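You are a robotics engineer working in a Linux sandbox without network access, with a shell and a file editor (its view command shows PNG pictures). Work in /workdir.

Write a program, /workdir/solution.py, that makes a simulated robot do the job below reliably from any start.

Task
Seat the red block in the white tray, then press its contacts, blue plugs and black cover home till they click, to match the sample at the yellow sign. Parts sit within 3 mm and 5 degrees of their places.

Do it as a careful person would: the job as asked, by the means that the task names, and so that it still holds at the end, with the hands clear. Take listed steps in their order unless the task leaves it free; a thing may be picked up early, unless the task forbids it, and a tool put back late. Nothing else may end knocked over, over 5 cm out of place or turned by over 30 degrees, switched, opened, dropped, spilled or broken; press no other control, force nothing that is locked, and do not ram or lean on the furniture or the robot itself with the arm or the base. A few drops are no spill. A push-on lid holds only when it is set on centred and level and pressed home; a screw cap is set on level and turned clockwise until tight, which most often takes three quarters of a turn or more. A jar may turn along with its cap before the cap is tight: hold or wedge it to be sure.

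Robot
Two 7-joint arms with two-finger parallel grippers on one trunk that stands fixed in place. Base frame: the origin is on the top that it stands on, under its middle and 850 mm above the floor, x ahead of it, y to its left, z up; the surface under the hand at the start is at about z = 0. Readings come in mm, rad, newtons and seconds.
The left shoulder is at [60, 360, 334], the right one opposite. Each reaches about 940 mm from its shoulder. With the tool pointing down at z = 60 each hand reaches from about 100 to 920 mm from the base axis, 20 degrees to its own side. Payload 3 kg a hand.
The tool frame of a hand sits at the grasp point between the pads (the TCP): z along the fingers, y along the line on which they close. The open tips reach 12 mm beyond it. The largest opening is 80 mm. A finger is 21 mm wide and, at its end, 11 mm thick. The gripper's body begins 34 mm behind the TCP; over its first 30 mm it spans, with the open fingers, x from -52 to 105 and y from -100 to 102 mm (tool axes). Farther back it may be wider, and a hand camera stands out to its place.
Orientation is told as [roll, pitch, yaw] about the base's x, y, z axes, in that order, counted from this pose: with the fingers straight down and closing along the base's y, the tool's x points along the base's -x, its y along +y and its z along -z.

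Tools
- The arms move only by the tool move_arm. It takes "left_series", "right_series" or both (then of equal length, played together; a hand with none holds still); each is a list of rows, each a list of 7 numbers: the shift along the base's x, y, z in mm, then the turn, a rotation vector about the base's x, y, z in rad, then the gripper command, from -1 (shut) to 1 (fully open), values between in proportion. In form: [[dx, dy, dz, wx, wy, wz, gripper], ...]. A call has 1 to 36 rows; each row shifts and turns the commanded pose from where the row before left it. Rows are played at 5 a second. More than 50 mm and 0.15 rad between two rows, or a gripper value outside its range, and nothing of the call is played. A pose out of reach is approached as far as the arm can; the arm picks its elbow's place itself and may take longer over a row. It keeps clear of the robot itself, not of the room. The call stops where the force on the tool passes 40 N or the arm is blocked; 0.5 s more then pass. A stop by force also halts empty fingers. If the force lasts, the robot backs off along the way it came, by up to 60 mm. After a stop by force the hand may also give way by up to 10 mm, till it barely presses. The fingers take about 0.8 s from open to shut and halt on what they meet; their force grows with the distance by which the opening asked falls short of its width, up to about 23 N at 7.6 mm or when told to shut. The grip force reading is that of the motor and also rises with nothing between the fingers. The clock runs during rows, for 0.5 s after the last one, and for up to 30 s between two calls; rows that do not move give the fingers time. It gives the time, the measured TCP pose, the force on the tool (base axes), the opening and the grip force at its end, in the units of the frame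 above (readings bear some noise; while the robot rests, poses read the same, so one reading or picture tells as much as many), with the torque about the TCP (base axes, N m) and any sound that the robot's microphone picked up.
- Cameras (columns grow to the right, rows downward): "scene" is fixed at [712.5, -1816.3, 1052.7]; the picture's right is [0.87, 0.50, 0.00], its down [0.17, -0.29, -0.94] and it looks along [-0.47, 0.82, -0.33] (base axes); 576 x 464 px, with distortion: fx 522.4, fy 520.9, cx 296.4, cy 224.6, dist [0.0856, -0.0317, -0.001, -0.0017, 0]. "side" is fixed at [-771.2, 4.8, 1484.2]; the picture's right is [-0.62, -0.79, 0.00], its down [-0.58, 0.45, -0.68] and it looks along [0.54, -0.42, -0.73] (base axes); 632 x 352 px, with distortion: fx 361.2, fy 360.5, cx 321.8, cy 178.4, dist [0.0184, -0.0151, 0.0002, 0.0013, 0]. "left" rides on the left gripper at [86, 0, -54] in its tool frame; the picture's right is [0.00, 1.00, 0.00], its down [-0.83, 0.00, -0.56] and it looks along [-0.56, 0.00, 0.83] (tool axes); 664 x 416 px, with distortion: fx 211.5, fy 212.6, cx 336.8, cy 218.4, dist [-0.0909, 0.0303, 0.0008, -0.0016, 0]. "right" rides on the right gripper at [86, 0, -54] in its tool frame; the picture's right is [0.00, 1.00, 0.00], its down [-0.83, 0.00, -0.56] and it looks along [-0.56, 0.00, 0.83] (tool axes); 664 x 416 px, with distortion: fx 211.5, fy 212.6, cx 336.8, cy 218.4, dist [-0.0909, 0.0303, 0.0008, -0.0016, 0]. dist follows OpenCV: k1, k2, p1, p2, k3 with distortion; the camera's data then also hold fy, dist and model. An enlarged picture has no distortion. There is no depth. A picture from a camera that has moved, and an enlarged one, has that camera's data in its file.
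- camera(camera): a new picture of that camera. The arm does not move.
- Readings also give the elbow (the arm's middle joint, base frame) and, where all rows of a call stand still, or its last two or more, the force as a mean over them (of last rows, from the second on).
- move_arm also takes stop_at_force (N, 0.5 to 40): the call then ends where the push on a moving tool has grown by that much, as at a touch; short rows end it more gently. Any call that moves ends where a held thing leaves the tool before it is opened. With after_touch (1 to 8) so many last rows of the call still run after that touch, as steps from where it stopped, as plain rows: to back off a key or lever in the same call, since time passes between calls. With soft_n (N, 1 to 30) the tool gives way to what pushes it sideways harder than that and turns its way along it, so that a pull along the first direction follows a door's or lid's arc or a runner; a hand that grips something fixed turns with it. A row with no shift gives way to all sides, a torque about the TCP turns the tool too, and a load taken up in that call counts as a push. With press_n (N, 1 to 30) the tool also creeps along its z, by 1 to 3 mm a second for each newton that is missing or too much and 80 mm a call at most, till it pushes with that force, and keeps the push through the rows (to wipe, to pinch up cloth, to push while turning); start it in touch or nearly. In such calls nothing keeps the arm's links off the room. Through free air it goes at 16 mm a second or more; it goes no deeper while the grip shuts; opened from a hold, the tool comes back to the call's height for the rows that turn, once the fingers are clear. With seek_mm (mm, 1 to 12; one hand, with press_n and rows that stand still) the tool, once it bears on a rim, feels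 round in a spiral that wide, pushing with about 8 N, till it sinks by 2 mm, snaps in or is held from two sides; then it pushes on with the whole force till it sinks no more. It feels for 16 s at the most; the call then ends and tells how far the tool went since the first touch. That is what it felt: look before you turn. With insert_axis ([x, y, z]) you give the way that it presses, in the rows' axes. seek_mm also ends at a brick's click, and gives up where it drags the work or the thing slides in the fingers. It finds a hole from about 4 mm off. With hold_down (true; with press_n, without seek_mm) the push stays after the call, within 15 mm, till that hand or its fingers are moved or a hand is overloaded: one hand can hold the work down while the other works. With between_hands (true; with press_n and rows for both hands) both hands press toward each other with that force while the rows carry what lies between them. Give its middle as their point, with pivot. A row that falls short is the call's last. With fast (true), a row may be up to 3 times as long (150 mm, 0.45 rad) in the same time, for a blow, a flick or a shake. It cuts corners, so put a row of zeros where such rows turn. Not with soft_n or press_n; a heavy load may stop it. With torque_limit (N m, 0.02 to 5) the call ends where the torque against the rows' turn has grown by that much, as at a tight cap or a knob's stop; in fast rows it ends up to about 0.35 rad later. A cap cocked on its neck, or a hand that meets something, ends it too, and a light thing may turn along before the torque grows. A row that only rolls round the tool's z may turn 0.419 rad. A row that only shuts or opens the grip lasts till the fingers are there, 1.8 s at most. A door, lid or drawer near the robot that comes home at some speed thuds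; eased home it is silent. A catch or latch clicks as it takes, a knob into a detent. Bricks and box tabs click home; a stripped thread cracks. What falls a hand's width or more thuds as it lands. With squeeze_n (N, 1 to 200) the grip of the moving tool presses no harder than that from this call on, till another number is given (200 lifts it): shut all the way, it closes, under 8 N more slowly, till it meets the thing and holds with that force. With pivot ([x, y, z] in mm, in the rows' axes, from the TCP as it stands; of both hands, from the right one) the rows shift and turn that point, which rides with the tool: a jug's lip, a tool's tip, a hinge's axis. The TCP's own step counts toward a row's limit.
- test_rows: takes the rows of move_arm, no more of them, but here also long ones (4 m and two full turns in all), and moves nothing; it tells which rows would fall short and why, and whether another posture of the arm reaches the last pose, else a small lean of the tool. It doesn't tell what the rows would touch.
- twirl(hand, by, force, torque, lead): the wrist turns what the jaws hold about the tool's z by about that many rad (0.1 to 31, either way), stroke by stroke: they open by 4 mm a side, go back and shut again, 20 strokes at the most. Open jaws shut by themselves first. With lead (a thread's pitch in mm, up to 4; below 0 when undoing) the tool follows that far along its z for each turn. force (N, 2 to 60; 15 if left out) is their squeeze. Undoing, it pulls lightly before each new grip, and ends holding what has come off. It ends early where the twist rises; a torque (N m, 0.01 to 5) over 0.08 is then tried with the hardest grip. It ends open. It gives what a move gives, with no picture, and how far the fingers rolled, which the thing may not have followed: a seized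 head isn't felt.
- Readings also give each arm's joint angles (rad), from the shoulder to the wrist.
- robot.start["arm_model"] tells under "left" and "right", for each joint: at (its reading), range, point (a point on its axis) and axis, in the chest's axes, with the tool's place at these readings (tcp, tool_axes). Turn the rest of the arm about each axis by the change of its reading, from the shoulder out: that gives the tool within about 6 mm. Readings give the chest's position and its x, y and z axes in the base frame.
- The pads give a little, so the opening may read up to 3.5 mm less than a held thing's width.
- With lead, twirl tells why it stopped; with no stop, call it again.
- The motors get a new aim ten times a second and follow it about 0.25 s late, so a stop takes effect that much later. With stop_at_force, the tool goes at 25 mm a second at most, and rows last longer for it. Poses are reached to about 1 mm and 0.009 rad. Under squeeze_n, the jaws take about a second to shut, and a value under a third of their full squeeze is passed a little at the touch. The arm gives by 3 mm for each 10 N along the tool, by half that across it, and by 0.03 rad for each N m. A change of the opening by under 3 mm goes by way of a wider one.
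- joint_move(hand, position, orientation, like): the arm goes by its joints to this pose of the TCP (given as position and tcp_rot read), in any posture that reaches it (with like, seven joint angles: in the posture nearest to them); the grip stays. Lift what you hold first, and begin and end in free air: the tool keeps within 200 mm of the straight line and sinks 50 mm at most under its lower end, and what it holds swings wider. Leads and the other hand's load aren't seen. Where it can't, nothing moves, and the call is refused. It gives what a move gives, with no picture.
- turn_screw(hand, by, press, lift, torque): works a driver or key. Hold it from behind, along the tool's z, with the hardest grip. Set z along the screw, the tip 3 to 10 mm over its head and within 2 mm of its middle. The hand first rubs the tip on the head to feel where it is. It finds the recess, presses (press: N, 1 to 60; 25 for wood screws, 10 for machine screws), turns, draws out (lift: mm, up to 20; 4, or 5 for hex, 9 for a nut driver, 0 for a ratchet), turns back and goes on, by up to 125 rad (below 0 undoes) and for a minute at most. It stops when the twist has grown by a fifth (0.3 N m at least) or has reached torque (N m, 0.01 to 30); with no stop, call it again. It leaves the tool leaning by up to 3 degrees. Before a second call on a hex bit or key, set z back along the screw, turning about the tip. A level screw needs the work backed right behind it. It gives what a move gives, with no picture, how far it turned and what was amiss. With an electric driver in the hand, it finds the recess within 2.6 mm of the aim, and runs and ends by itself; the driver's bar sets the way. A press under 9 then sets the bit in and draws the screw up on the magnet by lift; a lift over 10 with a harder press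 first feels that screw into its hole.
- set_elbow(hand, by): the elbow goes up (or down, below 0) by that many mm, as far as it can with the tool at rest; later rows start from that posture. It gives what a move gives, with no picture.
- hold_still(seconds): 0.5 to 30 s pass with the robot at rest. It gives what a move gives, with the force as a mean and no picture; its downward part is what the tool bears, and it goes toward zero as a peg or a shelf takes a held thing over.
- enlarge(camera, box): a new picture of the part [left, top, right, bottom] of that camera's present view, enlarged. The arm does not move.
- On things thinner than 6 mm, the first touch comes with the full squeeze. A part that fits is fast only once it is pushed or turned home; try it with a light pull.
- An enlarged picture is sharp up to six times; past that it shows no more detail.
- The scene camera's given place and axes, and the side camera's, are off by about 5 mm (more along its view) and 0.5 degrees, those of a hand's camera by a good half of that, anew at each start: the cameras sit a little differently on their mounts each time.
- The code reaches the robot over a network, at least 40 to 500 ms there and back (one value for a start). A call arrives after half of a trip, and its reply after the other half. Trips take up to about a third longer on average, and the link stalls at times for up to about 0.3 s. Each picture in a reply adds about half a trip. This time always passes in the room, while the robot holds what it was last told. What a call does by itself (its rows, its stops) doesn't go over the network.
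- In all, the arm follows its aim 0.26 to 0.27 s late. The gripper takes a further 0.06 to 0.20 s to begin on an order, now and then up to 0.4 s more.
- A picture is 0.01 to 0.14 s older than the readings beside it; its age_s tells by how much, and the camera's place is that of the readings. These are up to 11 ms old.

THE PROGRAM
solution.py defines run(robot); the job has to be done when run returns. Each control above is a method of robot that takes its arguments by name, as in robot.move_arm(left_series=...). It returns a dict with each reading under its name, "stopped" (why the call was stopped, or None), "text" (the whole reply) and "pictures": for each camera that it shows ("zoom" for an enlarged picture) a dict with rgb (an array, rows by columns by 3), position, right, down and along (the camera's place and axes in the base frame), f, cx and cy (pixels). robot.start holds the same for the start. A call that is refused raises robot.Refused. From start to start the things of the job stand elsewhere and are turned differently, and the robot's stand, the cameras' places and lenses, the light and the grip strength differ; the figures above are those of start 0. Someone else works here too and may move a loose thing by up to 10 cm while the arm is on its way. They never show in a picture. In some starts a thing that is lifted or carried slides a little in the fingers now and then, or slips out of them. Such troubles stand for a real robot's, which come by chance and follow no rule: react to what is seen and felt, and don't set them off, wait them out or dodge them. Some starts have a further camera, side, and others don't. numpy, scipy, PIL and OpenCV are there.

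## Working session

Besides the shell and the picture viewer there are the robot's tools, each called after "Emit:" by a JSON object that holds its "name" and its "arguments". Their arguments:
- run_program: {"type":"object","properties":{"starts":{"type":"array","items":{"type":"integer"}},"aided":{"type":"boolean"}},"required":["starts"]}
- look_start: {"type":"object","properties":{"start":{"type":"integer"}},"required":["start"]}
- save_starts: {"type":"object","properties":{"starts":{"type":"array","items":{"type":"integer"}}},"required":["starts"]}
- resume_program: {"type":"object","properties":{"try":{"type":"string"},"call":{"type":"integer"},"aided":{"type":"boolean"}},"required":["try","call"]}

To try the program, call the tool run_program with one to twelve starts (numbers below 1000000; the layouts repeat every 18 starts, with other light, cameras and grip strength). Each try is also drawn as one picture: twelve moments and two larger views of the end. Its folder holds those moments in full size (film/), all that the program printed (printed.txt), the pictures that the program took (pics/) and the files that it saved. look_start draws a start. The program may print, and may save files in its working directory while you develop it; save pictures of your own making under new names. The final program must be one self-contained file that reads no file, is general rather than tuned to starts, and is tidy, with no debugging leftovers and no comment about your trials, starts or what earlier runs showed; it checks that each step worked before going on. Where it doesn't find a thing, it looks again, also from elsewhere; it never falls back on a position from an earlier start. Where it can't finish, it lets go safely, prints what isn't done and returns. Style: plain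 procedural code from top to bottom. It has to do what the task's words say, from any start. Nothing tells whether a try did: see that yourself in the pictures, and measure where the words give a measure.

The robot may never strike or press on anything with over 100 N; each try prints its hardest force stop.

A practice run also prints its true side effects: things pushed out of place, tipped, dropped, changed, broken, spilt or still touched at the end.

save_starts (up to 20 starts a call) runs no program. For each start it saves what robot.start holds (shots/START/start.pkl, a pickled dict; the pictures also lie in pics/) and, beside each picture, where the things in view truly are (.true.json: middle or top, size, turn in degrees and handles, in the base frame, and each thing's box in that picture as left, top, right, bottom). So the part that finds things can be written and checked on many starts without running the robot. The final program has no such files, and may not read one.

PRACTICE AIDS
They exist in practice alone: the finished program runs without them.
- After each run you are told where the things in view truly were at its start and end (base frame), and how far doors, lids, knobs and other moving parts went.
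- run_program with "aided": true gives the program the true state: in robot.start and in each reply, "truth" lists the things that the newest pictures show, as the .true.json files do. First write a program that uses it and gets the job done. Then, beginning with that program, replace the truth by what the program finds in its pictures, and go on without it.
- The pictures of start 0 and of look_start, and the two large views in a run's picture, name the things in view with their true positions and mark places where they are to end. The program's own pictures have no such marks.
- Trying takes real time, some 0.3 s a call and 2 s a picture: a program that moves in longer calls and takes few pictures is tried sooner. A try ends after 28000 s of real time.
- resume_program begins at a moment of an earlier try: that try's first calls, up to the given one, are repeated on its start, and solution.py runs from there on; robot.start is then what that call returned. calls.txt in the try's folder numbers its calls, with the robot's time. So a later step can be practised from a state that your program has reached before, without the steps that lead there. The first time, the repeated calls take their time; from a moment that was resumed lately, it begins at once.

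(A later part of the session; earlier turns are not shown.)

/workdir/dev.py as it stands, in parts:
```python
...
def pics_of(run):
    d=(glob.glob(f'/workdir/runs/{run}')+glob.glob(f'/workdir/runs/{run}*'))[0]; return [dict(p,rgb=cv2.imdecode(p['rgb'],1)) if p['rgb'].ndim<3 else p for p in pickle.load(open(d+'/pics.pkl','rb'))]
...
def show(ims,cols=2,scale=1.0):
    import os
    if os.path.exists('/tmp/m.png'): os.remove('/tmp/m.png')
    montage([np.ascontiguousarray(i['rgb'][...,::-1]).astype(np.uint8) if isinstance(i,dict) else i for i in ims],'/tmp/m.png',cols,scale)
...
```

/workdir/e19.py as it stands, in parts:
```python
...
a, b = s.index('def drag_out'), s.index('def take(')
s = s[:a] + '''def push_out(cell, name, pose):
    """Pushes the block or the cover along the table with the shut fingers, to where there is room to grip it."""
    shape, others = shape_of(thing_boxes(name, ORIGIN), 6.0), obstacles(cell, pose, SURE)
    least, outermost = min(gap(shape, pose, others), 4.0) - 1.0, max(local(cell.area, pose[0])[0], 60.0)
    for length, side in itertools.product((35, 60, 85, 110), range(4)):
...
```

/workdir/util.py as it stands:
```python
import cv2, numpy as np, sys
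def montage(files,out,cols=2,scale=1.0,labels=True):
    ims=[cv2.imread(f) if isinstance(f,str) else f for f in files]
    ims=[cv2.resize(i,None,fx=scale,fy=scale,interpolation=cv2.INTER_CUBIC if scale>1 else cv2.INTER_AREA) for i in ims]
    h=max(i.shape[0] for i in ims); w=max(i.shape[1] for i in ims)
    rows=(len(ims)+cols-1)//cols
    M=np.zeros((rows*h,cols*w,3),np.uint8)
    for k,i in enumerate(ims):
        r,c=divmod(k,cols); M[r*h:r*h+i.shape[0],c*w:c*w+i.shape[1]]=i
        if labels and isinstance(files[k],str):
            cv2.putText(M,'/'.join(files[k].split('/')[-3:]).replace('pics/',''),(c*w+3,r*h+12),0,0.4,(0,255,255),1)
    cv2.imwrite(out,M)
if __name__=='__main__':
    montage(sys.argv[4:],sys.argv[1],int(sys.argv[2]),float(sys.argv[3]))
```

Emit:
{"name": "run_program", "arguments": {"starts": [8001,8003,8005,8006,8008,8010,8012,8014,8016,8017], "aided": true}}

```text
start 8001: the program ran to its end; ended at 683 s after 370 calls; force stops 0; side effects: none; picture: runs/044_start8001/film.png
truly, at the start (base frame, mm): white tray middle [469.0, 75.0, 12.0], turned 146.0 degrees; red block middle [571.0, -37.0, 12.0], turned -136.0 degrees; silver contact middle [408.0, -139.0, 21.0], turned -84.0 degrees; gold contact middle [382.0, -67.0, 21.0], turned 33.0 degrees; silver contact middle [452.0, -119.0, 21.0], turned 159.0 degrees; blue plug middle [257.0, 38.0, 19.0], turned 78.0 degrees; blue plug middle [275.0, 69.0, 19.0], turned -30.0 degrees; silver contact middle [406.0, -93.0, 21.0], turned 111.0 degrees; silver contact middle [330.0, -94.0, 21.0], turned 50.0 degrees; gold contact middle [347.0, 123.0, 21.0], turned -62.0 degrees; black cover middle [383.0, 217.0, 10.0], turned -46.0 degrees; hopper lid middle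 [574.0, -434.0, 140.0], turned to -0.0 degrees (shut 0.0, open 112.0); backlight button middle [688.0, -420.0, 34.0], slid to -0.0 (shut 0.0, open 4.0); straight pin middle [486.0, -536.0, 110.0], turned 21.0 degrees; bent pin middle [455.0, -521.0, 110.0], turned 45.0 degrees; straight pin middle [474.0, -532.0, 110.0], turned 63.0 degrees
truly, at the end (base frame, mm): white tray middle [469.0, 75.0, 12.0], turned 146.0 degrees; red block middle [468.0, 76.0, 27.0], turned 146.0 degrees; silver contact middle [451.0, 73.0, 44.0], turned -94.0 degrees; gold contact middle [486.0, 79.0, 44.0], turned 29.0 degrees; silver contact middle [507.0, 65.0, 44.0], turned 165.0 degrees; blue plug middle [445.0, 107.0, 42.0], turned 74.0 degrees; blue plug middle [433.0, 34.0, 6.0], turned 68.0 degrees; silver contact middle [465.0, 93.0, 44.0], turned 165.0 degrees; silver contact middle [472.0, 59.0, 44.0], turned -25.0 degrees; gold contact middle [430.0, 87.0, 44.0], turned -37.0 degrees; black cover middle [383.0, 217.0, 10.0], turned -46.0 degrees; hopper lid middle [574.0, -434.0, 140.0], turned to -0.0 degrees (shut 0.0, open 112.0); backlight button middle [688.0, -420.0, 34.0], slid to -0.0 (shut 0.0, open 4.0)
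truly, parts that move: hopper lid turns from 0 (shut) to 112 (open) degrees: -0 at the start, -0 to -0 on the way, -0 at the end; backlight button slides from 0 (shut) to 4 (open) mm: -0 at the start, -0 to -0 on the way, -0 at the end
141 DROP block row 13 of 14 [429.4   5.2 106. ]
142 block: it slipped out of the fingers
361 DROP silver row 5 of 13 [430.4 -79.6 102.2]
362 silver pin 7: it slipped out of the fingers
548 DROP blue row 10 of 11 [492.4  44.9 112.4]
549 blue pin 5: it slipped out of the fingers
571 blue pin 5: there was no room to take it
581 blue pin 5: there was no room to take it
592 blue pin 5: there was no room to take it
603 blue pin 5: there was no room to take it
614 blue pin 5: there was no room to take it
623 blue pin 5: there was no room to take it
633 blue pin 5: there was no room to take it
642 blue pin 5: there was no room to take it
653 blue pin 5: there was no room to take it
662 blue pin 5: there was no room to take it
672 blue pin 5: there was no room to take it
683 Not done: blue pin 5, cover
real 1504 cpu 326 pics 98 clicks 7

start 8003: the program ran to its end; ended at 582 s after 342 calls; force stops 0; side effects: none; picture: runs/044_start8003/film.png
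truly, at the start (base frame, mm): white tray middle [432.0, 63.0, 12.0], turned -64.0 degrees; red block middle [575.0, -137.0, 12.0], turned -102.0 degrees; silver contact middle [507.0, -75.0, 21.0], turned -33.0 degrees; gold contact middle [262.0, 12.0, 21.0], turned -150.0 degrees; silver contact middle [310.0, -60.0, 21.0], turned -79.0 degrees; blue plug middle [339.0, 40.0, 19.0], turned -127.0 degrees; blue plug middle [299.0, 198.0, 19.0], turned 34.0 degrees; silver contact middle [391.0, -59.0, 25.0], turned 135.0 degrees; silver contact middle [532.0, -5.0, 21.0], turned -55.0 degrees; gold contact middle [243.0, -103.0, 21.0], turned -80.0 degrees; black cover middle [345.0, 148.0, 10.0], turned -136.0 degrees; hopper lid middle [539.0, -470.0, 140.0], turned to -0.0 degrees (shut 0.0, open 112.0); backlight button middle [653.0, -455.0, 34.0], slid to -0.0 (shut 0.0, open 4.0); contact rack middle [357.0, -25.0, 10.0], turned 135.0 degrees
truly, at the end (base frame, mm): white tray middle [432.0, 63.0, 12.0], turned -64.0 degrees; red block middle [432.0, 63.0, 27.0], turned -64.0 degrees; silver contact middle [438.0, 80.0, 44.0], turned -97.0 degrees; gold contact middle [460.0, 35.0, 44.0], turned -94.0 degrees; silver contact middle [427.0, 47.0, 44.0], turned -85.0 degrees; blue plug middle [427.0, 103.0, 42.0], turned 59.0 degrees; blue plug middle [438.0, 24.0, 42.0], turned 14.0 degrees; silver contact middle [405.0, 91.0, 44.0], turned 146.0 degrees; silver contact middle [449.0, 58.0, 44.0], turned -14.0 degrees; gold contact middle [416.0, 69.0, 44.0], turned -86.0 degrees; black cover middle [432.0, 63.0, 40.0], turned -64.0 degrees; hopper lid middle [539.0, -470.0, 140.0], turned to -0.0 degrees (shut 0.0, open 112.0); backlight button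 middle [653.0, -455.0, 34.0], slid to -0.0 (shut 0.0, open 4.0)
truly, parts that move: hopper lid turns from 0 (shut) to 112 (open) degrees: -0 at the start, -0 to -0 on the way, -0 at the end; backlight button slides from 0 (shut) to 4 (open) mm: -0 at the start, -0 to -0 on the way, -0 at the end
410 DROP blue row 5 of 9 [403.2  88.  121.4]
411 blue pin 5: it slipped out of the fingers
457 blue pin 5: there was no room to take it
582 Done.
real 1274 cpu 177 pics 77 clicks 9

start 8005: the program ran to its end; ended at 1160 s after 583 calls; force stops 0; side effects: cb blue6 on the floor; picture: runs/044_start8005/film.png
truly, at the start (base frame, mm): white tray middle [451.0, 45.0, 12.0], turned -38.0 degrees; red block middle [569.0, -141.0, 12.0], turned 70.0 degrees; silver contact middle [519.0, -75.0, 21.0], turned -153.0 degrees; silver contact middle [409.0, -48.0, 25.0], turned -152.0 degrees; silver contact middle [396.0, -10.0, 21.0], turned 116.0 degrees; silver contact middle [369.0, -65.0, 25.0], turned -27.0 degrees; gold contact middle [401.0, -133.0, 21.0], turned -14.0 degrees; black cover middle [356.0, 139.0, 10.0], turned -127.0 degrees; hopper lid middle [539.0, -470.0, 140.0], turned to -0.0 degrees (shut 0.0, open 112.0); contact rack middle [357.0, -25.0, 10.0], turned 135.0 degrees; backlight button middle [653.0, -455.0, 34.0], slid to -0.0 (shut 0.0, open 4.0)
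truly, at the end (base frame, mm): white tray middle [451.0, 45.0, 12.0], turned -38.0 degrees; red block middle [451.0, 45.0, 27.0], turned -38.0 degrees; silver contact middle [449.0, 63.0, 44.0], turned 168.0 degrees; gold contact middle [433.0, 43.0, 44.0], turned -94.0 degrees; silver contact middle [453.0, 27.0, 44.0], turned -146.0 degrees; blue plug middle [473.0, 12.0, 42.0], turned 115.0 degrees; silver contact middle [468.0, 47.0, 44.0], turned -72.0 degrees; silver contact middle [413.0, 58.0, 44.0], turned -21.0 degrees; gold contact middle [488.0, 32.0, 44.0], turned 98.0 degrees; black cover middle [356.0, 139.0, 10.0], turned -127.0 degrees; hopper lid middle [539.0, -470.0, 140.0], turned to -0.0 degrees (shut 0.0, open 112.0); backlight button middle [653.0, -455.0, 34.0], slid to -0.0 (shut 0.0, open 4.0)
truly, parts that move: hopper lid turns from 0 (shut) to 112 (open) degrees: -0 at the start, -0 to -0 on the way, -0 at the end; backlight button slides from 0 (shut) to 4 (open) mm: -0 at the start, -0 to -0 on the way, -0 at the end
264 DROP silver row 5 of 8 [448.3  62.7 122.5]
265 silver pin 6: it slipped out of the fingers
307 silver pin 6: there was no room to take it
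461 DROP blue row 6 of 13 [321.2  34.3 121.4]
462 blue pin 4: it slipped out of the fingers
606 DROP blue row 3 of 7 [442.7  55.8 169.9]
607 blue pin 5: it slipped out of the fingers
1147 blue pin 5: it was not found
1147 blue pin 5: it was not found
1147 blue pin 5: it was not found
1147 blue pin 5: it was not found
1147 blue pin 5: it was not found
1147 blue pin 5: it was not found
1147 blue pin 5: it was not found
1147 blue pin 5: it was not found
1147 blue pin 5: it was not found
1147 blue pin 5: it was not found
1147 blue pin 5: it was not found
1160 Not done: blue pin 5, cover
real 2298 cpu 538 pics 158 clicks 7

start 8006: the program ran to its end; ended at 523 s after 317 calls; force stops 0; side effects: none; picture: runs/044_start8006/film.png
truly, at the start (base frame, mm): white tray middle [464.0, 42.0, 12.0], turned 137.0 degrees; red block middle [555.0, -94.0, 12.0], turned -110.0 degrees; silver contact middle [341.0, -140.0, 21.0], turned 87.0 degrees; gold contact middle [415.0, -9.0, 21.0], turned -32.0 degrees; silver contact middle [344.0, -70.0, 21.0], turned -154.0 degrees; blue plug middle [225.0, -9.0, 19.0], turned 134.0 degrees; blue plug middle [195.0, 62.0, 19.0], turned -113.0 degrees; silver contact middle [445.0, -52.0, 21.0], turned -72.0 degrees; silver contact middle [293.0, -60.0, 21.0], turned 60.0 degrees; gold contact middle [375.0, 26.0, 21.0], turned -24.0 degrees; black cover middle [337.0, 136.0, 10.0], turned -61.0 degrees; hopper lid middle [539.0, -470.0, 140.0], turned to -0.0 degrees (shut 0.0, open 112.0); contact rack middle [357.0, -25.0, 10.0], turned 135.0 degrees; straight pin middle [434.0, -581.0, 110.0], turned -177.0 degrees; straight pin middle [434.0, -584.0, 110.0], turned -180.0 degrees; straight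 pin middle [424.0, -592.0, 110.0], turned 158.0 degrees
truly, at the end (base frame, mm): white tray middle [464.0, 42.0, 12.0], turned 137.0 degrees; red block middle [464.0, 43.0, 27.0], turned 137.0 degrees; silver contact middle [463.0, 61.0, 44.0], turned 104.0 degrees; gold contact middle [482.0, 44.0, 44.0], turned 89.0 degrees; silver contact middle [464.0, 25.0, 44.0], turned -170.0 degrees; blue plug middle [445.0, 78.0, 42.0], turned 149.0 degrees; blue plug middle [483.0, 8.0, 42.0], turned -142.0 degrees; silver contact middle [500.0, 27.0, 44.0], turned -70.0 degrees; silver contact middle [446.0, 42.0, 44.0], turned 107.0 degrees; gold contact middle [428.0, 59.0, 44.0], turned 66.0 degrees; black cover middle [464.0, 43.0, 40.0], turned -43.0 degrees; hopper lid middle [539.0, -470.0, 140.0], turned to -0.0 degrees (shut 0.0, open 112.0); backlight button middle [653.0, -455.0, 34.0], slid to -0.0 (shut 0.0, open 4.0)
truly, parts that move: hopper lid turns from 0 (shut) to 112 (open) degrees: -0 at the start, -0 to -0 on the way, -0 at the end; backlight button slides from 0 (shut) to 4 (open) mm: -0 at the start, -0 to -0 on the way, -0 at the end
398 DROP cover row 5 of 7 [368.4  27.3 109. ]
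399 cover: it slipped out of the fingers
444 DROP cover row 5 of 6 [411.8  67.6 115.3]
445 cover: it slipped out of the fingers
523 Done.
real 1170 cpu 180 pics 73 clicks 9

start 8008: the program ran to its end; ended at 665 s after 351 calls; force stops 0; side effects: none; picture: runs/044_start8008/film.png
truly, at the start (base frame, mm): white tray middle [483.0, 66.0, 12.0], turned 50.0 degrees; red block middle [599.0, -35.0, 12.0], turned -157.0 degrees; silver contact middle [508.0, -125.0, 21.0], turned 49.0 degrees; gold contact middle [381.0, 22.0, 25.0], turned 135.0 degrees; silver contact middle [435.0, -89.0, 21.0], turned 163.0 degrees; blue plug middle [414.0, 105.0, 19.0], turned 21.0 degrees; silver contact middle [525.0, -3.0, 21.0], turned 51.0 degrees; silver contact middle [372.0, -28.0, 21.0], turned -1.0 degrees; gold contact middle [461.0, 164.0, 21.0], turned 15.0 degrees; black cover middle [341.0, 226.0, 10.0], turned -49.0 degrees; hopper lid middle [574.0, -434.0, 140.0], turned to -0.0 degrees (shut 0.0, open 112.0); backlight button middle [688.0, -420.0, 34.0], slid to -0.0 (shut 0.0, open 4.0); contact rack middle [392.0, 11.0, 10.0], turned 135.0 degrees
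truly, at the end (base frame, mm): white tray middle [483.0, 66.0, 12.0], turned 50.0 degrees; red block middle [484.0, 66.0, 27.0], turned 50.0 degrees; silver contact middle [482.0, 84.0, 44.0], turned 23.0 degrees; gold contact middle [498.0, 103.0, 44.0], turned 50.0 degrees; silver contact middle [470.0, 30.0, 44.0], turned 168.0 degrees; blue plug middle [517.0, 87.0, 42.0], turned -19.0 degrees; blue plug middle [450.0, 46.0, 42.0], turned 83.0 degrees; silver contact middle [502.0, 68.0, 44.0], turned -22.0 degrees; silver contact middle [466.0, 65.0, 44.0], turned 94.0 degrees; gold contact middle [486.0, 49.0, 44.0], turned 5.0 degrees; black cover middle [484.0, 66.0, 40.0], turned -130.0 degrees; hopper lid middle [574.0, -434.0, 140.0], turned to -0.0 degrees (shut 0.0, open 112.0); backlight button middle [688.0, -420.0, 34.0], slid to -0.0 (shut 0.0, open 4.0)
truly, parts that move: hopper lid turns from 0 (shut) to 112 (open) degrees: -0 at the start, -0 to -0 on the way, -0 at the end; backlight button slides from 0 (shut) to 4 (open) mm: -0 at the start, -0 to -0 on the way, -0 at the end
223 DROP gold row 1 of 8 [382.5  21.5 117.8]
224 gold pin 2: it slipped out of the fingers
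486 cover: it is no longer where it was
534 DROP cover row 3 of 12 [427.7 196.2  98.8]
535 cover: it slipped out of the fingers
580 DROP cover row 6 of 12 [403.7 178.1 100.5]
581 cover: it slipped out of the fingers
665 Done.
real 1404 cpu 217 pics 85 clicks 9

start 8010: the program ran to its end; ended at 941 s after 425 calls; force stops 0; side effects: none; picture: runs/044_start8010/film.png
truly, at the start (base frame, mm): white tray middle [415.0, 71.0, 12.0], turned -27.0 degrees; red block middle [563.0, -60.0, 12.0], turned -141.0 degrees; silver contact middle [505.0, -178.0, 21.0], turned 174.0 degrees; silver contact middle [478.0, -161.0, 21.0], turned 143.0 degrees; silver contact middle [401.0, -129.0, 21.0], turned 100.0 degrees; black cover middle [306.0, 226.0, 10.0], turned -55.0 degrees; hopper lid middle [539.0, -470.0, 140.0], turned to -0.0 degrees (shut 0.0, open 112.0); backlight button middle [653.0, -455.0, 34.0], slid to -0.0 (shut 0.0, open 4.0); contact rack middle [357.0, -25.0, 10.0], turned 135.0 degrees
truly, at the end (base frame, mm): white tray middle [415.0, 71.0, 12.0], turned -27.0 degrees; red block middle [415.0, 71.0, 27.0], turned -26.0 degrees; silver contact middle [421.0, 54.0, 44.0], turned -136.0 degrees; gold contact middle [398.0, 65.0, 44.0], turned 179.0 degrees; silver contact middle [409.0, 88.0, 44.0], turned 35.0 degrees; blue plug middle [443.0, 43.0, 42.0], turned -91.0 degrees; blue plug middle [387.0, 99.0, 42.0], turned 56.0 degrees; silver contact middle [376.0, 76.0, 44.0], turned 173.0 degrees; silver contact middle [432.0, 77.0, 44.0], turned 89.0 degrees; gold contact middle [454.0, 66.0, 44.0], turned -6.0 degrees; black cover middle [493.0, 90.0, 15.0], turned -32.0 degrees; hopper lid middle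 [539.0, -470.0, 140.0], turned to -0.0 degrees (shut 0.0, open 112.0); backlight button middle [653.0, -455.0, 34.0], slid to -0.0 (shut 0.0, open 4.0)
truly, parts that move: hopper lid turns from 0 (shut) to 112 (open) degrees: -0 at the start, -0 to -0 on the way, -0 at the end; backlight button slides from 0 (shut) to 4 (open) mm: -0 at the start, -0 to -0 on the way, -0 at the end
168 DROP cover row 9 of 15 [515.4  -1.5  92.9]
169 moving the cover aside: it slipped out of the fingers
360 DROP gold row 10 of 12 [454.5  65.9 124.9]
361 gold pin 8: it slipped out of the fingers
655 cover: there was no room to take it
682 cover: there was no room to take it
708 cover: there was no room to take it
728 cover: there was no room to take it
749 cover: there was no room to take it
775 cover: there was no room to take it
802 cover: there was no room to take it
824 cover: there was no room to take it
847 cover: there was no room to take it
870 cover: there was no room to take it
888 cover: there was no room to take it
916 cover: there was no room to take it
941 Not done: cover
real 2113 cpu 602 pics 112 clicks 8

start 8012: the program ran to its end; ended at 636 s after 337 calls; force stops 0; side effects: none; picture: runs/044_start8012/film.png
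truly, at the start (base frame, mm): white tray middle [450.0, 45.0, 12.0], turned -54.0 degrees; red block middle [592.0, -177.0, 12.0], turned -95.0 degrees; silver contact middle [528.0, -90.0, 21.0], turned -160.0 degrees; gold contact middle [356.0, -89.0, 21.0], turned 135.0 degrees; silver contact middle [364.0, 23.0, 21.0], turned 28.0 degrees; silver contact middle [447.0, -168.0, 21.0], turned -50.0 degrees; silver contact middle [407.0, -145.0, 21.0], turned -12.0 degrees; gold contact middle [277.0, -85.0, 21.0], turned 133.0 degrees; black cover middle [336.0, 127.0, 10.0], turned -133.0 degrees; hopper lid middle [539.0, -470.0, 140.0], turned to -0.0 degrees (shut 0.0, open 112.0); backlight button middle [653.0, -455.0, 34.0], slid to -0.0 (shut 0.0, open 4.0); contact rack middle [357.0, -25.0, 10.0], turned 135.0 degrees; straight pin middle [451.0, -572.0, 110.0], turned 21.0 degrees; bent pin middle [419.0, -556.0, 110.0], turned 45.0 degrees; straight pin middle [430.0, -572.0, 110.0], turned 72.0 degrees
truly, at the end (base frame, mm): white tray middle [450.0, 45.0, 12.0], turned -54.0 degrees; red block middle [450.0, 45.0, 27.0], turned -54.0 degrees; silver contact middle [453.0, 63.0, 44.0], turned 145.0 degrees; gold contact middle [482.0, 22.0, 44.0], turned -130.0 degrees; silver contact middle [447.0, 28.0, 44.0], turned 93.0 degrees; blue plug middle [438.0, 83.0, 42.0], turned 178.0 degrees; blue plug middle [462.0, 7.0, 42.0], turned -86.0 degrees; silver contact middle [467.0, 42.0, 44.0], turned 4.0 degrees; silver contact middle [418.0, 68.0, 44.0], turned 9.0 degrees; gold contact middle [432.0, 48.0, 44.0], turned 168.0 degrees; black cover middle [450.0, 45.0, 40.0], turned -54.0 degrees; hopper lid middle [539.0, -470.0, 140.0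], turned to -0.0 degrees (shut 0.0, open 112.0); backlight button middle [653.0, -455.0, 34.0], slid to -0.0 (shut 0.0, open 4.0)
truly, parts that move: hopper lid turns from 0 (shut) to 112 (open) degrees: -0 at the start, -0 to -0 on the way, -0 at the end; backlight button slides from 0 (shut) to 4 (open) mm: -0 at the start, -0 to -0 on the way, -0 at the end
134 block: it is no longer where it was
175 DROP block row 1 of 12 [ 637.7 -144.1   97.5]
176 block: it slipped out of the fingers
636 Done.
real 1439 cpu 246 pics 82 clicks 9

start 8014: the program ran to its end; ended at 539 s after 294 calls; force stops 0; side effects: none; picture: runs/044_start8014/film.png
truly, at the start (base frame, mm): white tray middle [350.0, -232.0, 12.0], turned 167.0 degrees; red block middle [346.0, -447.0, 12.0], turned 77.0 degrees; silver contact middle [250.0, -343.0, 21.0], turned -62.0 degrees; silver contact middle [394.0, -351.0, 21.0], turned -26.0 degrees; blue plug middle [194.0, -92.0, 19.0], turned 66.0 degrees; silver contact middle [176.0, -261.0, 21.0], turned 126.0 degrees; silver contact middle [183.0, -163.0, 6.0], turned -94.0 degrees; gold contact middle [267.0, -115.0, 21.0], turned 86.0 degrees; black cover middle [362.0, -63.0, 10.0], turned 27.0 degrees; hopper lid middle [49.0, -613.0, 140.0], turned to -0.0 degrees (shut 0.0, open 112.0); contact rack middle [235.0, -170.0, 10.0], turned 90.0 degrees
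truly, at the end (base frame, mm): white tray middle [350.0, -232.0, 12.0], turned 167.0 degrees; red block middle [351.0, -233.0, 27.0], turned 167.0 degrees; silver contact middle [360.0, -248.0, 44.0], turned 0.0 degrees; gold contact middle [365.0, -223.0, 44.0], turned 104.0 degrees; silver contact middle [341.0, -218.0, 44.0], turned 37.0 degrees; blue plug middle [317.0, -212.0, 42.0], turned 82.0 degrees; blue plug middle [384.0, -253.0, 42.0], turned 123.0 degrees; silver contact middle [390.0, -229.0, 44.0], turned 143.0 degrees; silver contact middle [336.0, -242.0, 44.0], turned -99.0 degrees; gold contact middle [311.0, -237.0, 44.0], turned 73.0 degrees; black cover middle [351.0, -233.0, 40.0], turned -12.0 degrees; hand press ram middle [470.0, 820.0, 153.0], slid to 0.0 (shut 0.0, open 22.0); steel stud middle [655.0, 770.0, 31.0], slid to 0.0 (shut 0.0, open 6.0)
truly, parts that move: hopper lid turns from 0 (shut) to 112 (open) degrees: -0 at the start, -0 to -0 on the way, -0 at the end; steel stud slides from 0 (shut) to 6 (open) mm: 0 at the start, 0 to 0 on the way, 0 at the end; hand press ram slides from 0 (shut) to 22 (open) mm: 0 at the start, 0 to 0 on the way, 0 at the end
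539 Done.
real 1104 cpu 136 pics 64 clicks 9

start 8016: the program ran to its end; ended at 658 s after 373 calls; force stops 0; side effects: none; picture: runs/044_start8016/film.png
truly, at the start (base frame, mm): white tray middle [434.0, 26.0, 12.0], turned 134.0 degrees; red block middle [558.0, -118.0, 12.0], turned -121.0 degrees; silver contact middle [432.0, -179.0, 21.0], turned -151.0 degrees; gold contact middle [216.0, -32.0, 21.0], turned -113.0 degrees; silver contact middle [244.0, -97.0, 21.0], turned 31.0 degrees; blue plug middle [232.0, 4.0, 19.0], turned 121.0 degrees; blue plug middle [161.0, 106.0, 19.0], turned 15.0 degrees; silver contact middle [356.0, -174.0, 21.0], turned 145.0 degrees; silver contact middle [516.0, -56.0, 21.0], turned -82.0 degrees; gold contact middle [334.0, -85.0, 21.0], turned 11.0 degrees; black cover middle [338.0, 121.0, 10.0], turned -125.0 degrees; hopper lid middle [539.0, -470.0, 140.0], turned to -0.0 degrees (shut 0.0, open 112.0); backlight button middle [653.0, -455.0, 34.0], slid to -0.0 (shut 0.0, open 4.0); contact rack middle [357.0, -25.0, 10.0], turned 135.0 degrees; bent pin middle [419.0, -556.0, 110.0], turned 45.0 degrees; straight pin middle [451.0, -572.0, 110.0], turned 21.0 degrees
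truly, at the end (base frame, mm): white tray middle [434.0, 26.0, 12.0], turned 134.0 degrees; red block middle [434.0, 27.0, 27.0], turned 134.0 degrees; silver contact middle [469.0, 9.0, 44.0], turned -137.0 degrees; gold contact middle [452.0, 27.0, 44.0], turned -101.0 degrees; silver contact middle [417.0, 27.0, 44.0], turned 105.0 degrees; blue plug middle [417.0, 63.0, 42.0], turned 60.0 degrees; blue plug middle [451.0, -9.0, 42.0], turned 13.0 degrees; silver contact middle [435.0, 45.0, 44.0], turned 159.0 degrees; silver contact middle [434.0, 10.0, 44.0], turned 3.0 degrees; gold contact middle [399.0, 45.0, 44.0], turned 123.0 degrees; black cover middle [434.0, 27.0, 40.0], turned -46.0 degrees; hopper lid middle [539.0, -470.0, 140.0], turned to -0.0 degrees (shut 0.0, open 112.0); backlight button middle [653.0, -455.0, 34.0], slid to -0.0 (shut 0.0, open 4.0)
truly, parts that move: hopper lid turns from 0 (shut) to 112 (open) degrees: -0 at the start, -0 to -0 on the way, -0 at the end; backlight button slides from 0 (shut) to 4 (open) mm: -0 at the start, -0 to -0 on the way, -0 at the end
131 DROP block row 13 of 17 [429.8 -52.2 103. ]
132 block: it slipped out of the fingers
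193 DROP block row 9 of 12 [412.8 -47.2 104.9]
194 block: it slipped out of the fingers
340 DROP gold row 2 of 13 [333.4 -84.   97.8]
341 gold pin 2: it slipped out of the fingers
658 Done.
real 1537 cpu 301 pics 88 clicks 9

start 8017: the program ran to its end; ended at 1093 s after 423 calls; force stops 0; side effects: none; picture: runs/044_start8017/film.png
truly, at the start (base frame, mm): white tray middle [524.0, -23.0, 12.0], turned 122.0 degrees; red block middle [635.0, -147.0, 12.0], turned 13.0 degrees; silver contact middle [459.0, -191.0, 21.0], turned -90.0 degrees; gold contact middle [441.0, -60.0, 21.0], turned -73.0 degrees; silver contact middle [483.0, -95.0, 21.0], turned 18.0 degrees; blue plug middle [378.0, 50.0, 19.0], turned -143.0 degrees; silver contact middle [406.0, -139.0, 21.0], turned 75.0 degrees; black cover middle [355.0, 130.0, 10.0], turned 75.0 degrees; hopper lid middle [574.0, -505.0, 140.0], turned to -0.0 degrees (shut 0.0, open 112.0); backlight button middle [688.0, -490.0, 34.0], slid to -0.0 (shut 0.0, open 4.0); bent pin middle [455.0, -591.0, 110.0], turned 45.0 degrees; straight pin middle [486.0, -607.0, 110.0], turned 21.0 degrees; straight pin middle [450.0, -603.0, 110.0], turned 100.0 degrees; straight pin middle [469.0, -616.0, 110.0], turned -177.0 degrees; straight pin middle [443.0, -607.0, 110.0], turned 100.0 degrees; straight pin middle [469.0, -620.0, 110.0], turned -180.0 degrees
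truly, at the end (base frame, mm): white tray middle [524.0, -23.0, 12.0], turned 122.0 degrees; red block middle [524.0, -22.0, 27.0], turned 122.0 degrees; silver contact middle [520.0, -39.0, 44.0], turned 153.0 degrees; gold contact middle [494.0, 3.0, 44.0], turned 7.0 degrees; silver contact middle [528.0, -5.0, 44.0], turned 98.0 degrees; blue plug middle [534.0, -61.0, 42.0], turned 55.0 degrees; blue plug middle [515.0, 16.0, 42.0], turned -112.0 degrees; silver contact middle [507.0, -18.0, 44.0], turned -163.0 degrees; silver contact middle [555.0, -47.0, 44.0], turned 176.0 degrees; gold contact middle [541.0, -26.0, 44.0], turned -128.0 degrees; black cover middle [472.0, 41.0, 16.0], turned 35.0 degrees; hopper lid middle [574.0, -505.0, 140.0], turned to -0.0 degrees (shut 0.0, open 112.0); backlight button middle [688.0, -490.0, 34.0], slid to -0.0 (shut 0.0, open 4.0)
truly, parts that move: hopper lid turns from 0 (shut) to 112 (open) degrees: -0 at the start, -0 to -0 on the way, -0 at the end; backlight button slides from 0 (shut) to 4 (open) mm: -0 at the start, -0 to -0 on the way, -0 at the end
197 DROP cover row 9 of 15 [593.3  -9.7  93. ]
197 moving the cover aside: it slipped out of the fingers
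778 cover: there was no room to take it
802 cover: there was no room to take it
835 cover: there was no room to take it
856 cover: there was no room to take it
882 cover: there was no room to take it
911 cover: there was no room to take it
938 cover: there was no room to take it
958 cover: there was no room to take it
990 cover: there was no room to take it
1016 cover: there was no room to take it
1046 cover: there was no room to take it
1068 cover: there was no room to take it
1093 Not done: cover
real 2367 cpu 739 pics 112 clicks 8
```

```bash
cd /workdir && for r in 8010 8017; do grep -E "==|propped|best_part|find_part.*cover|PRINT" runs/044_start$r/trace.txt | grep -v seat_pin | awk '$1>160' | head -22 | cut -c1-130; done; grep -E "find_pins|==|PRINT" runs/044_start8001/trace.txt | awk '$1>548' | head -9 | cut -c1-170
```

```text
 167.8 PRINT DROP cover row 9 of 15 [515.4  -1.5  92.9]
 168.6 PRINT moving the cover aside: it slipped out of the fingers
 168.6 == clear_cover real 403 cpu 65
 168.6 == search_patch [562.4 -61.1  45. ] real 403 cpu 65
 175.1  find_part [pic25,pic26,pic27] cover None None
 175.1  propped [pic25,pic26,pic27] cover None None
 359.9 PRINT DROP gold row 10 of 12 [454.5  65.9 124.9]
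 360.8 PRINT gold pin 8: it slipped out of the fingers
 360.8 == search_patch [455.2  65.8  77.9] real 917 cpu 163
 368.0  find_part [pic51,pic52,pic53] cover None None
 368.0  propped [pic51,pic52,pic53] cover <491.0 85.6 5.5|148.1 0.7 33.1> 0.91
 368.0 == survey real 1064 cpu 220
 408.0  find_part [pic54,pic55,pic56,pic57] cover None None
 408.0 == survey real 1143 cpu 251
 448.6  find_part [pic58,pic59,pic60,pic61] cover None None
 448.6 == search_patch [119.9  49.    0. ] real 1223 cpu 280
 483.7 == search_patch [309.4 -81.4   0. ] real 1261 cpu 287
 498.6 == search_patch [ 498.9 -211.7    0. ] real 1299 cpu 297
 515.2 == search_patch [634.9 -14.    0. ] real 1330 cpu 305
 526.6 == search_patch [445.4 116.4   0. ] real 1349 cpu 310
 536.1 == search_patch [255.9 246.7   0. ] real 1373 cpu 318
 649.4 == seat_cover real 1574 cpu 348
 168.4 == clear_cover real 379 cpu 56
 175.2  best_part [pic26,pic27] cover <354.3 130.3 -0.7|74.8 -0.0 0.0> 0.78
 196.6 PRINT DROP cover row 9 of 15 [593.3  -9.7  93. ]
 197.4 PRINT moving the cover aside: it slipped out of the fingers
 197.4 == clear_cover real 456 cpu 68
 197.4 == search_patch [ 635.6 -147.2   44. ] real 456 cpu 68
 203.5  find_part [pic29,pic30,pic31] cover None None
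 203.5  propped [pic29,pic30,pic31] cover None None
 386.6 == press_pin right 6 real 909 cpu 157
 493.3 == press_pin right 4 real 1144 cpu 182
 501.7 == seat_cover real 1157 cpu 182
 501.7 == survey real 1157 cpu 182
 513.2  find_part [pic64,pic65,pic66,pic67] cover None None
 513.2 == survey real 1218 cpu 210
 551.7  find_part [pic68,pic69,pic70,pic71] cover None None
 551.7 == search_patch [168.1  -0.8   0. ] real 1303 cpu 244
 588.3  find_part [pic72,pic73,pic74] cover None None
 588.3  propped [pic72,pic73,pic74] cover None None
 588.3 == search_patch [ 352.1 -138.8    0. ] real 1389 cpu 284
 625.5  find_part [pic75,pic76,pic77] cover None None
 625.5  propped [pic75,pic76,pic77] cover None None
 625.5 == search_patch [ 536.1 -276.8    0. ] real 1477 cpu 334
 548.9 PRINT blue pin 5: it slipped out of the fingers
 548.9 == seat_pin 4 blue real 1226 cpu 237
 548.9 == search_patch [492.5  44.6  78.6] real 1226 cpu 237
 555.2  find_pins [pic73,pic74,pic75] b[433.9  34.5   5.6  96.7]:0.64 s[427.4 -23.4  24.3   7.5]:0.36 s[472.  -68.4  24.7   3.1]:0.34 s[424.9  44.4  28.7   3.2]:0.20 s[40
 571.1  find_pins [pic76,pic77] b[433.8  34.2   6.   95.2]:0.66 s[397.5  35.4  23.3   4.4]:0.11
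 571.1 == lift_out blue <416.4 41.5 7.8|-98.7 -69.6 75.0> real 1280 cpu 255
 571.1 PRINT blue pin 5: there was no room to take it
 571.1 == seat_pin 4 blue real 1282 cpu 257
 581.3  find_pins [pic78,pic79] b[433.8  34.3   6.1  95.2]:0.66 s[401.2  56.3   7.6  90.9]:0.23 s[395.5  36.6  24.7   2. ]:0.12 s[404.2   0.6  26.7   1.7]:0.10
```

```bash
cd /workdir && grep -E "propped.*<|best_part.*cover" runs/044_start8010/trace.txt runs/044_start8017/trace.txt | awk '$2>600' | cut -c1-140 | head -8; python3 - <<'E'
from dev import *
a=pics_of('044_start8010'); b=pics_of('044_start8017'); c=pics_of('044_start8001')
show([a[-1],a[-2],b[-1],b[-2],c[76],c[77]],cols=3,scale=0.8)
E
```

```text
runs/044_start8010/trace.txt: 655.4  best_part [pic88,pic89] cover <491.4 86.1 5.0|148.1 0.2 33.2> 0.93
runs/044_start8010/trace.txt: 682.3  best_part [pic90,pic91] cover <491.2 86.4 5.6|148.2 0.1 33.1> 0.91
runs/044_start8010/trace.txt: 707.5  best_part [pic92,pic93] cover <492.1 86.6 4.5|148.0 0.3 32.1> 0.80
runs/044_start8010/trace.txt: 727.9  best_part [pic94,pic95] cover <490.9 86.9 4.6|148.2 0.2 33.0> 0.94
runs/044_start8010/trace.txt: 748.8  best_part [pic96,pic97] cover <491.7 86.1 4.5|148.1 0.4 33.1> 0.93
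runs/044_start8010/trace.txt: 775.3  best_part [pic98,pic99] cover <490.9 86.6 5.8|148.3 -0.1 33.1> 0.93
runs/044_start8010/trace.txt: 802.5  best_part [pic100,pic101] cover <491.5 85.9 5.1|148.2 0.1 33.2> 0.92
runs/044_start8010/trace.txt: 824.4  best_part [pic102,pic103] cover <490.7 86.7 5.1|148.3 0.1 33.1> 0.94
```

View /tmp/m.png

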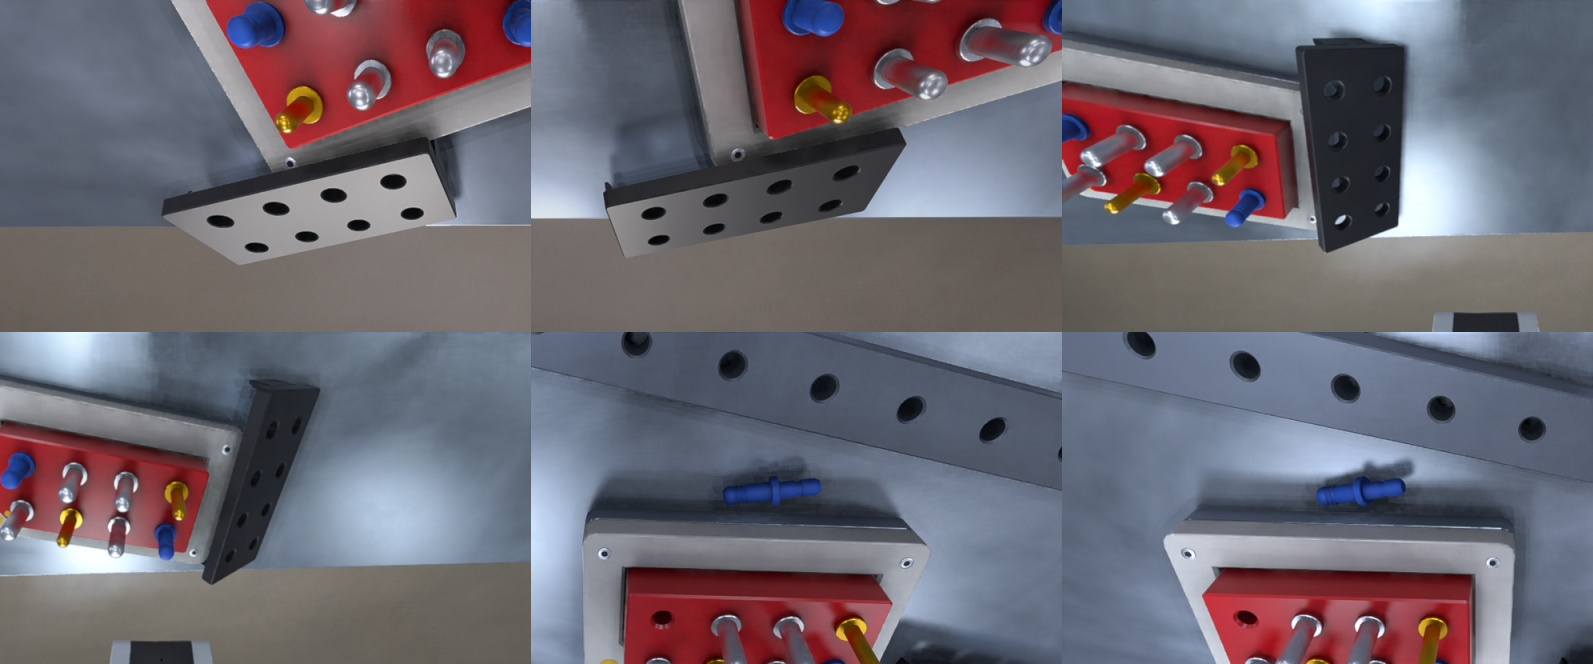

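```bash
cd /workdir && cat z1.py; grep -E "propped.*<|best_part.*cover" runs/044_start8017/trace.txt | awk '$1>600' | cut -c1-140 | head -3
```

```text
from dev import *
import os,re
from multiprocessing import Pool
def grasps2(name,pose,rolls):
    for roll in rolls:
        for cost,tool,opening in part_grasps(name,pose):
            if roll==0: yield cost,tool,opening
            elif opening>60:
                R=Rotation.from_rotvec(roll*pose[1][:,0],degrees=True).as_matrix(); t=(tool[0]+abs(np.sin(np.radians(roll)))*30*EZ,R@tool[1])
                yield cost+6,t,opening
def mk(st):
    c=SimpleNamespace(parts=dict(st['parts']),pins=[],seated={},outskirts=[],hand='right',correction={'left':1,'right':1},now={})
    for h in SHOULDER: c.now[h+'_position']=REST[h]; c.now[h+'_tcp_rot']=[0,0,0]
    return c
def feasible(c,pose,rolls):
    c.parts['cover']=pose
    o=[(cost,h,t,op) for cost,t,op in grasps2('cover',pose,rolls) for h in SHOULDER if np.linalg.norm((t[0]-SHOULDER[OTHER[h]])[:2])>215]
    return next(ranked(c,o,pose),None)
def job(d):
    P=pics_of(os.path.basename(d)); st=next(p['state'] for p in P if 'cover' in p['state']['parts'] and 'block' in p['state']['parts'] and p['state']['parts']['block'][0][2]>10)
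    c=mk(st); c0=st['parts']['cover']; rng=np.random.default_rng(0); shape=shape_of(thing_boxes('cover',ORIGIN),6.0); out=[]
    c.area=work_area(SimpleNamespace(parts=next(p['state']['parts'] for p in P if 'block' in p['state']['parts'] and 'sample' in p['state']['parts'])))
    edge=local(c.area,c.parts['sample'][0])[0]+150
    while len(out)<40:
        pose=shifted(c0,turn(rng.uniform(0,360))@EX*rng.uniform(50,100)); c.parts.pop('cover',None)
        if gap(shape,shifted(pose,2*EZ),obstacles(c)+trunk_boxes())<5 or local(c.area,pose[0])[0]>edge: continue
        a=feasible(c,pose,(0,)); b=a or feasible(c,pose,(-10,10)); out.append((bool(a),bool(b),pose[0][:2].round()))
    return d,out
if __name__=='__main__':
    P=pics_of('037_start5004'); st=P[62]['state']; c=mk(st); c.seated=st['seated']; pose=st['parts']['cover']
    for r in ((0,),(-10,10),(-14,14)):
        f=feasible(c,pose,r); print(r,f and (f[0],f[1][0],Rotation.from_matrix(f[1][1]@TOOL_DOWN).as_euler('ZYX',degrees=True),effort(f[0],f[1])))
    seen={}
    for d in sorted(glob.glob('runs/037*')+glob.glob('runs/034*')+glob.glob('runs/032*')): seen[int(d.split('start')[1])%18]=d
    with Pool(2) as pool:
        for d,o in pool.imap(job,[seen[k] for k in sorted(seen)]):
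            print(int(d.split('start')[1])%18,'no grasp',sum(not x[0] for x in o),'with roll',sum(not x[1] for x in o),[tuple(map(int,x[2])) for x in o if not x[1]][:8],flush=True)
 729.8  propped [pic83,pic84] cover <474.6 34.6 7.3|35.5 0.6 -44.1> 0.70
 777.7  best_part [pic88,pic89] cover <474.3 35.1 7.9|35.4 -0.0 -43.7> 0.75
 802.5  best_part [pic90,pic91] cover <474.5 35.2 7.8|35.4 -0.1 -43.7> 0.75
```

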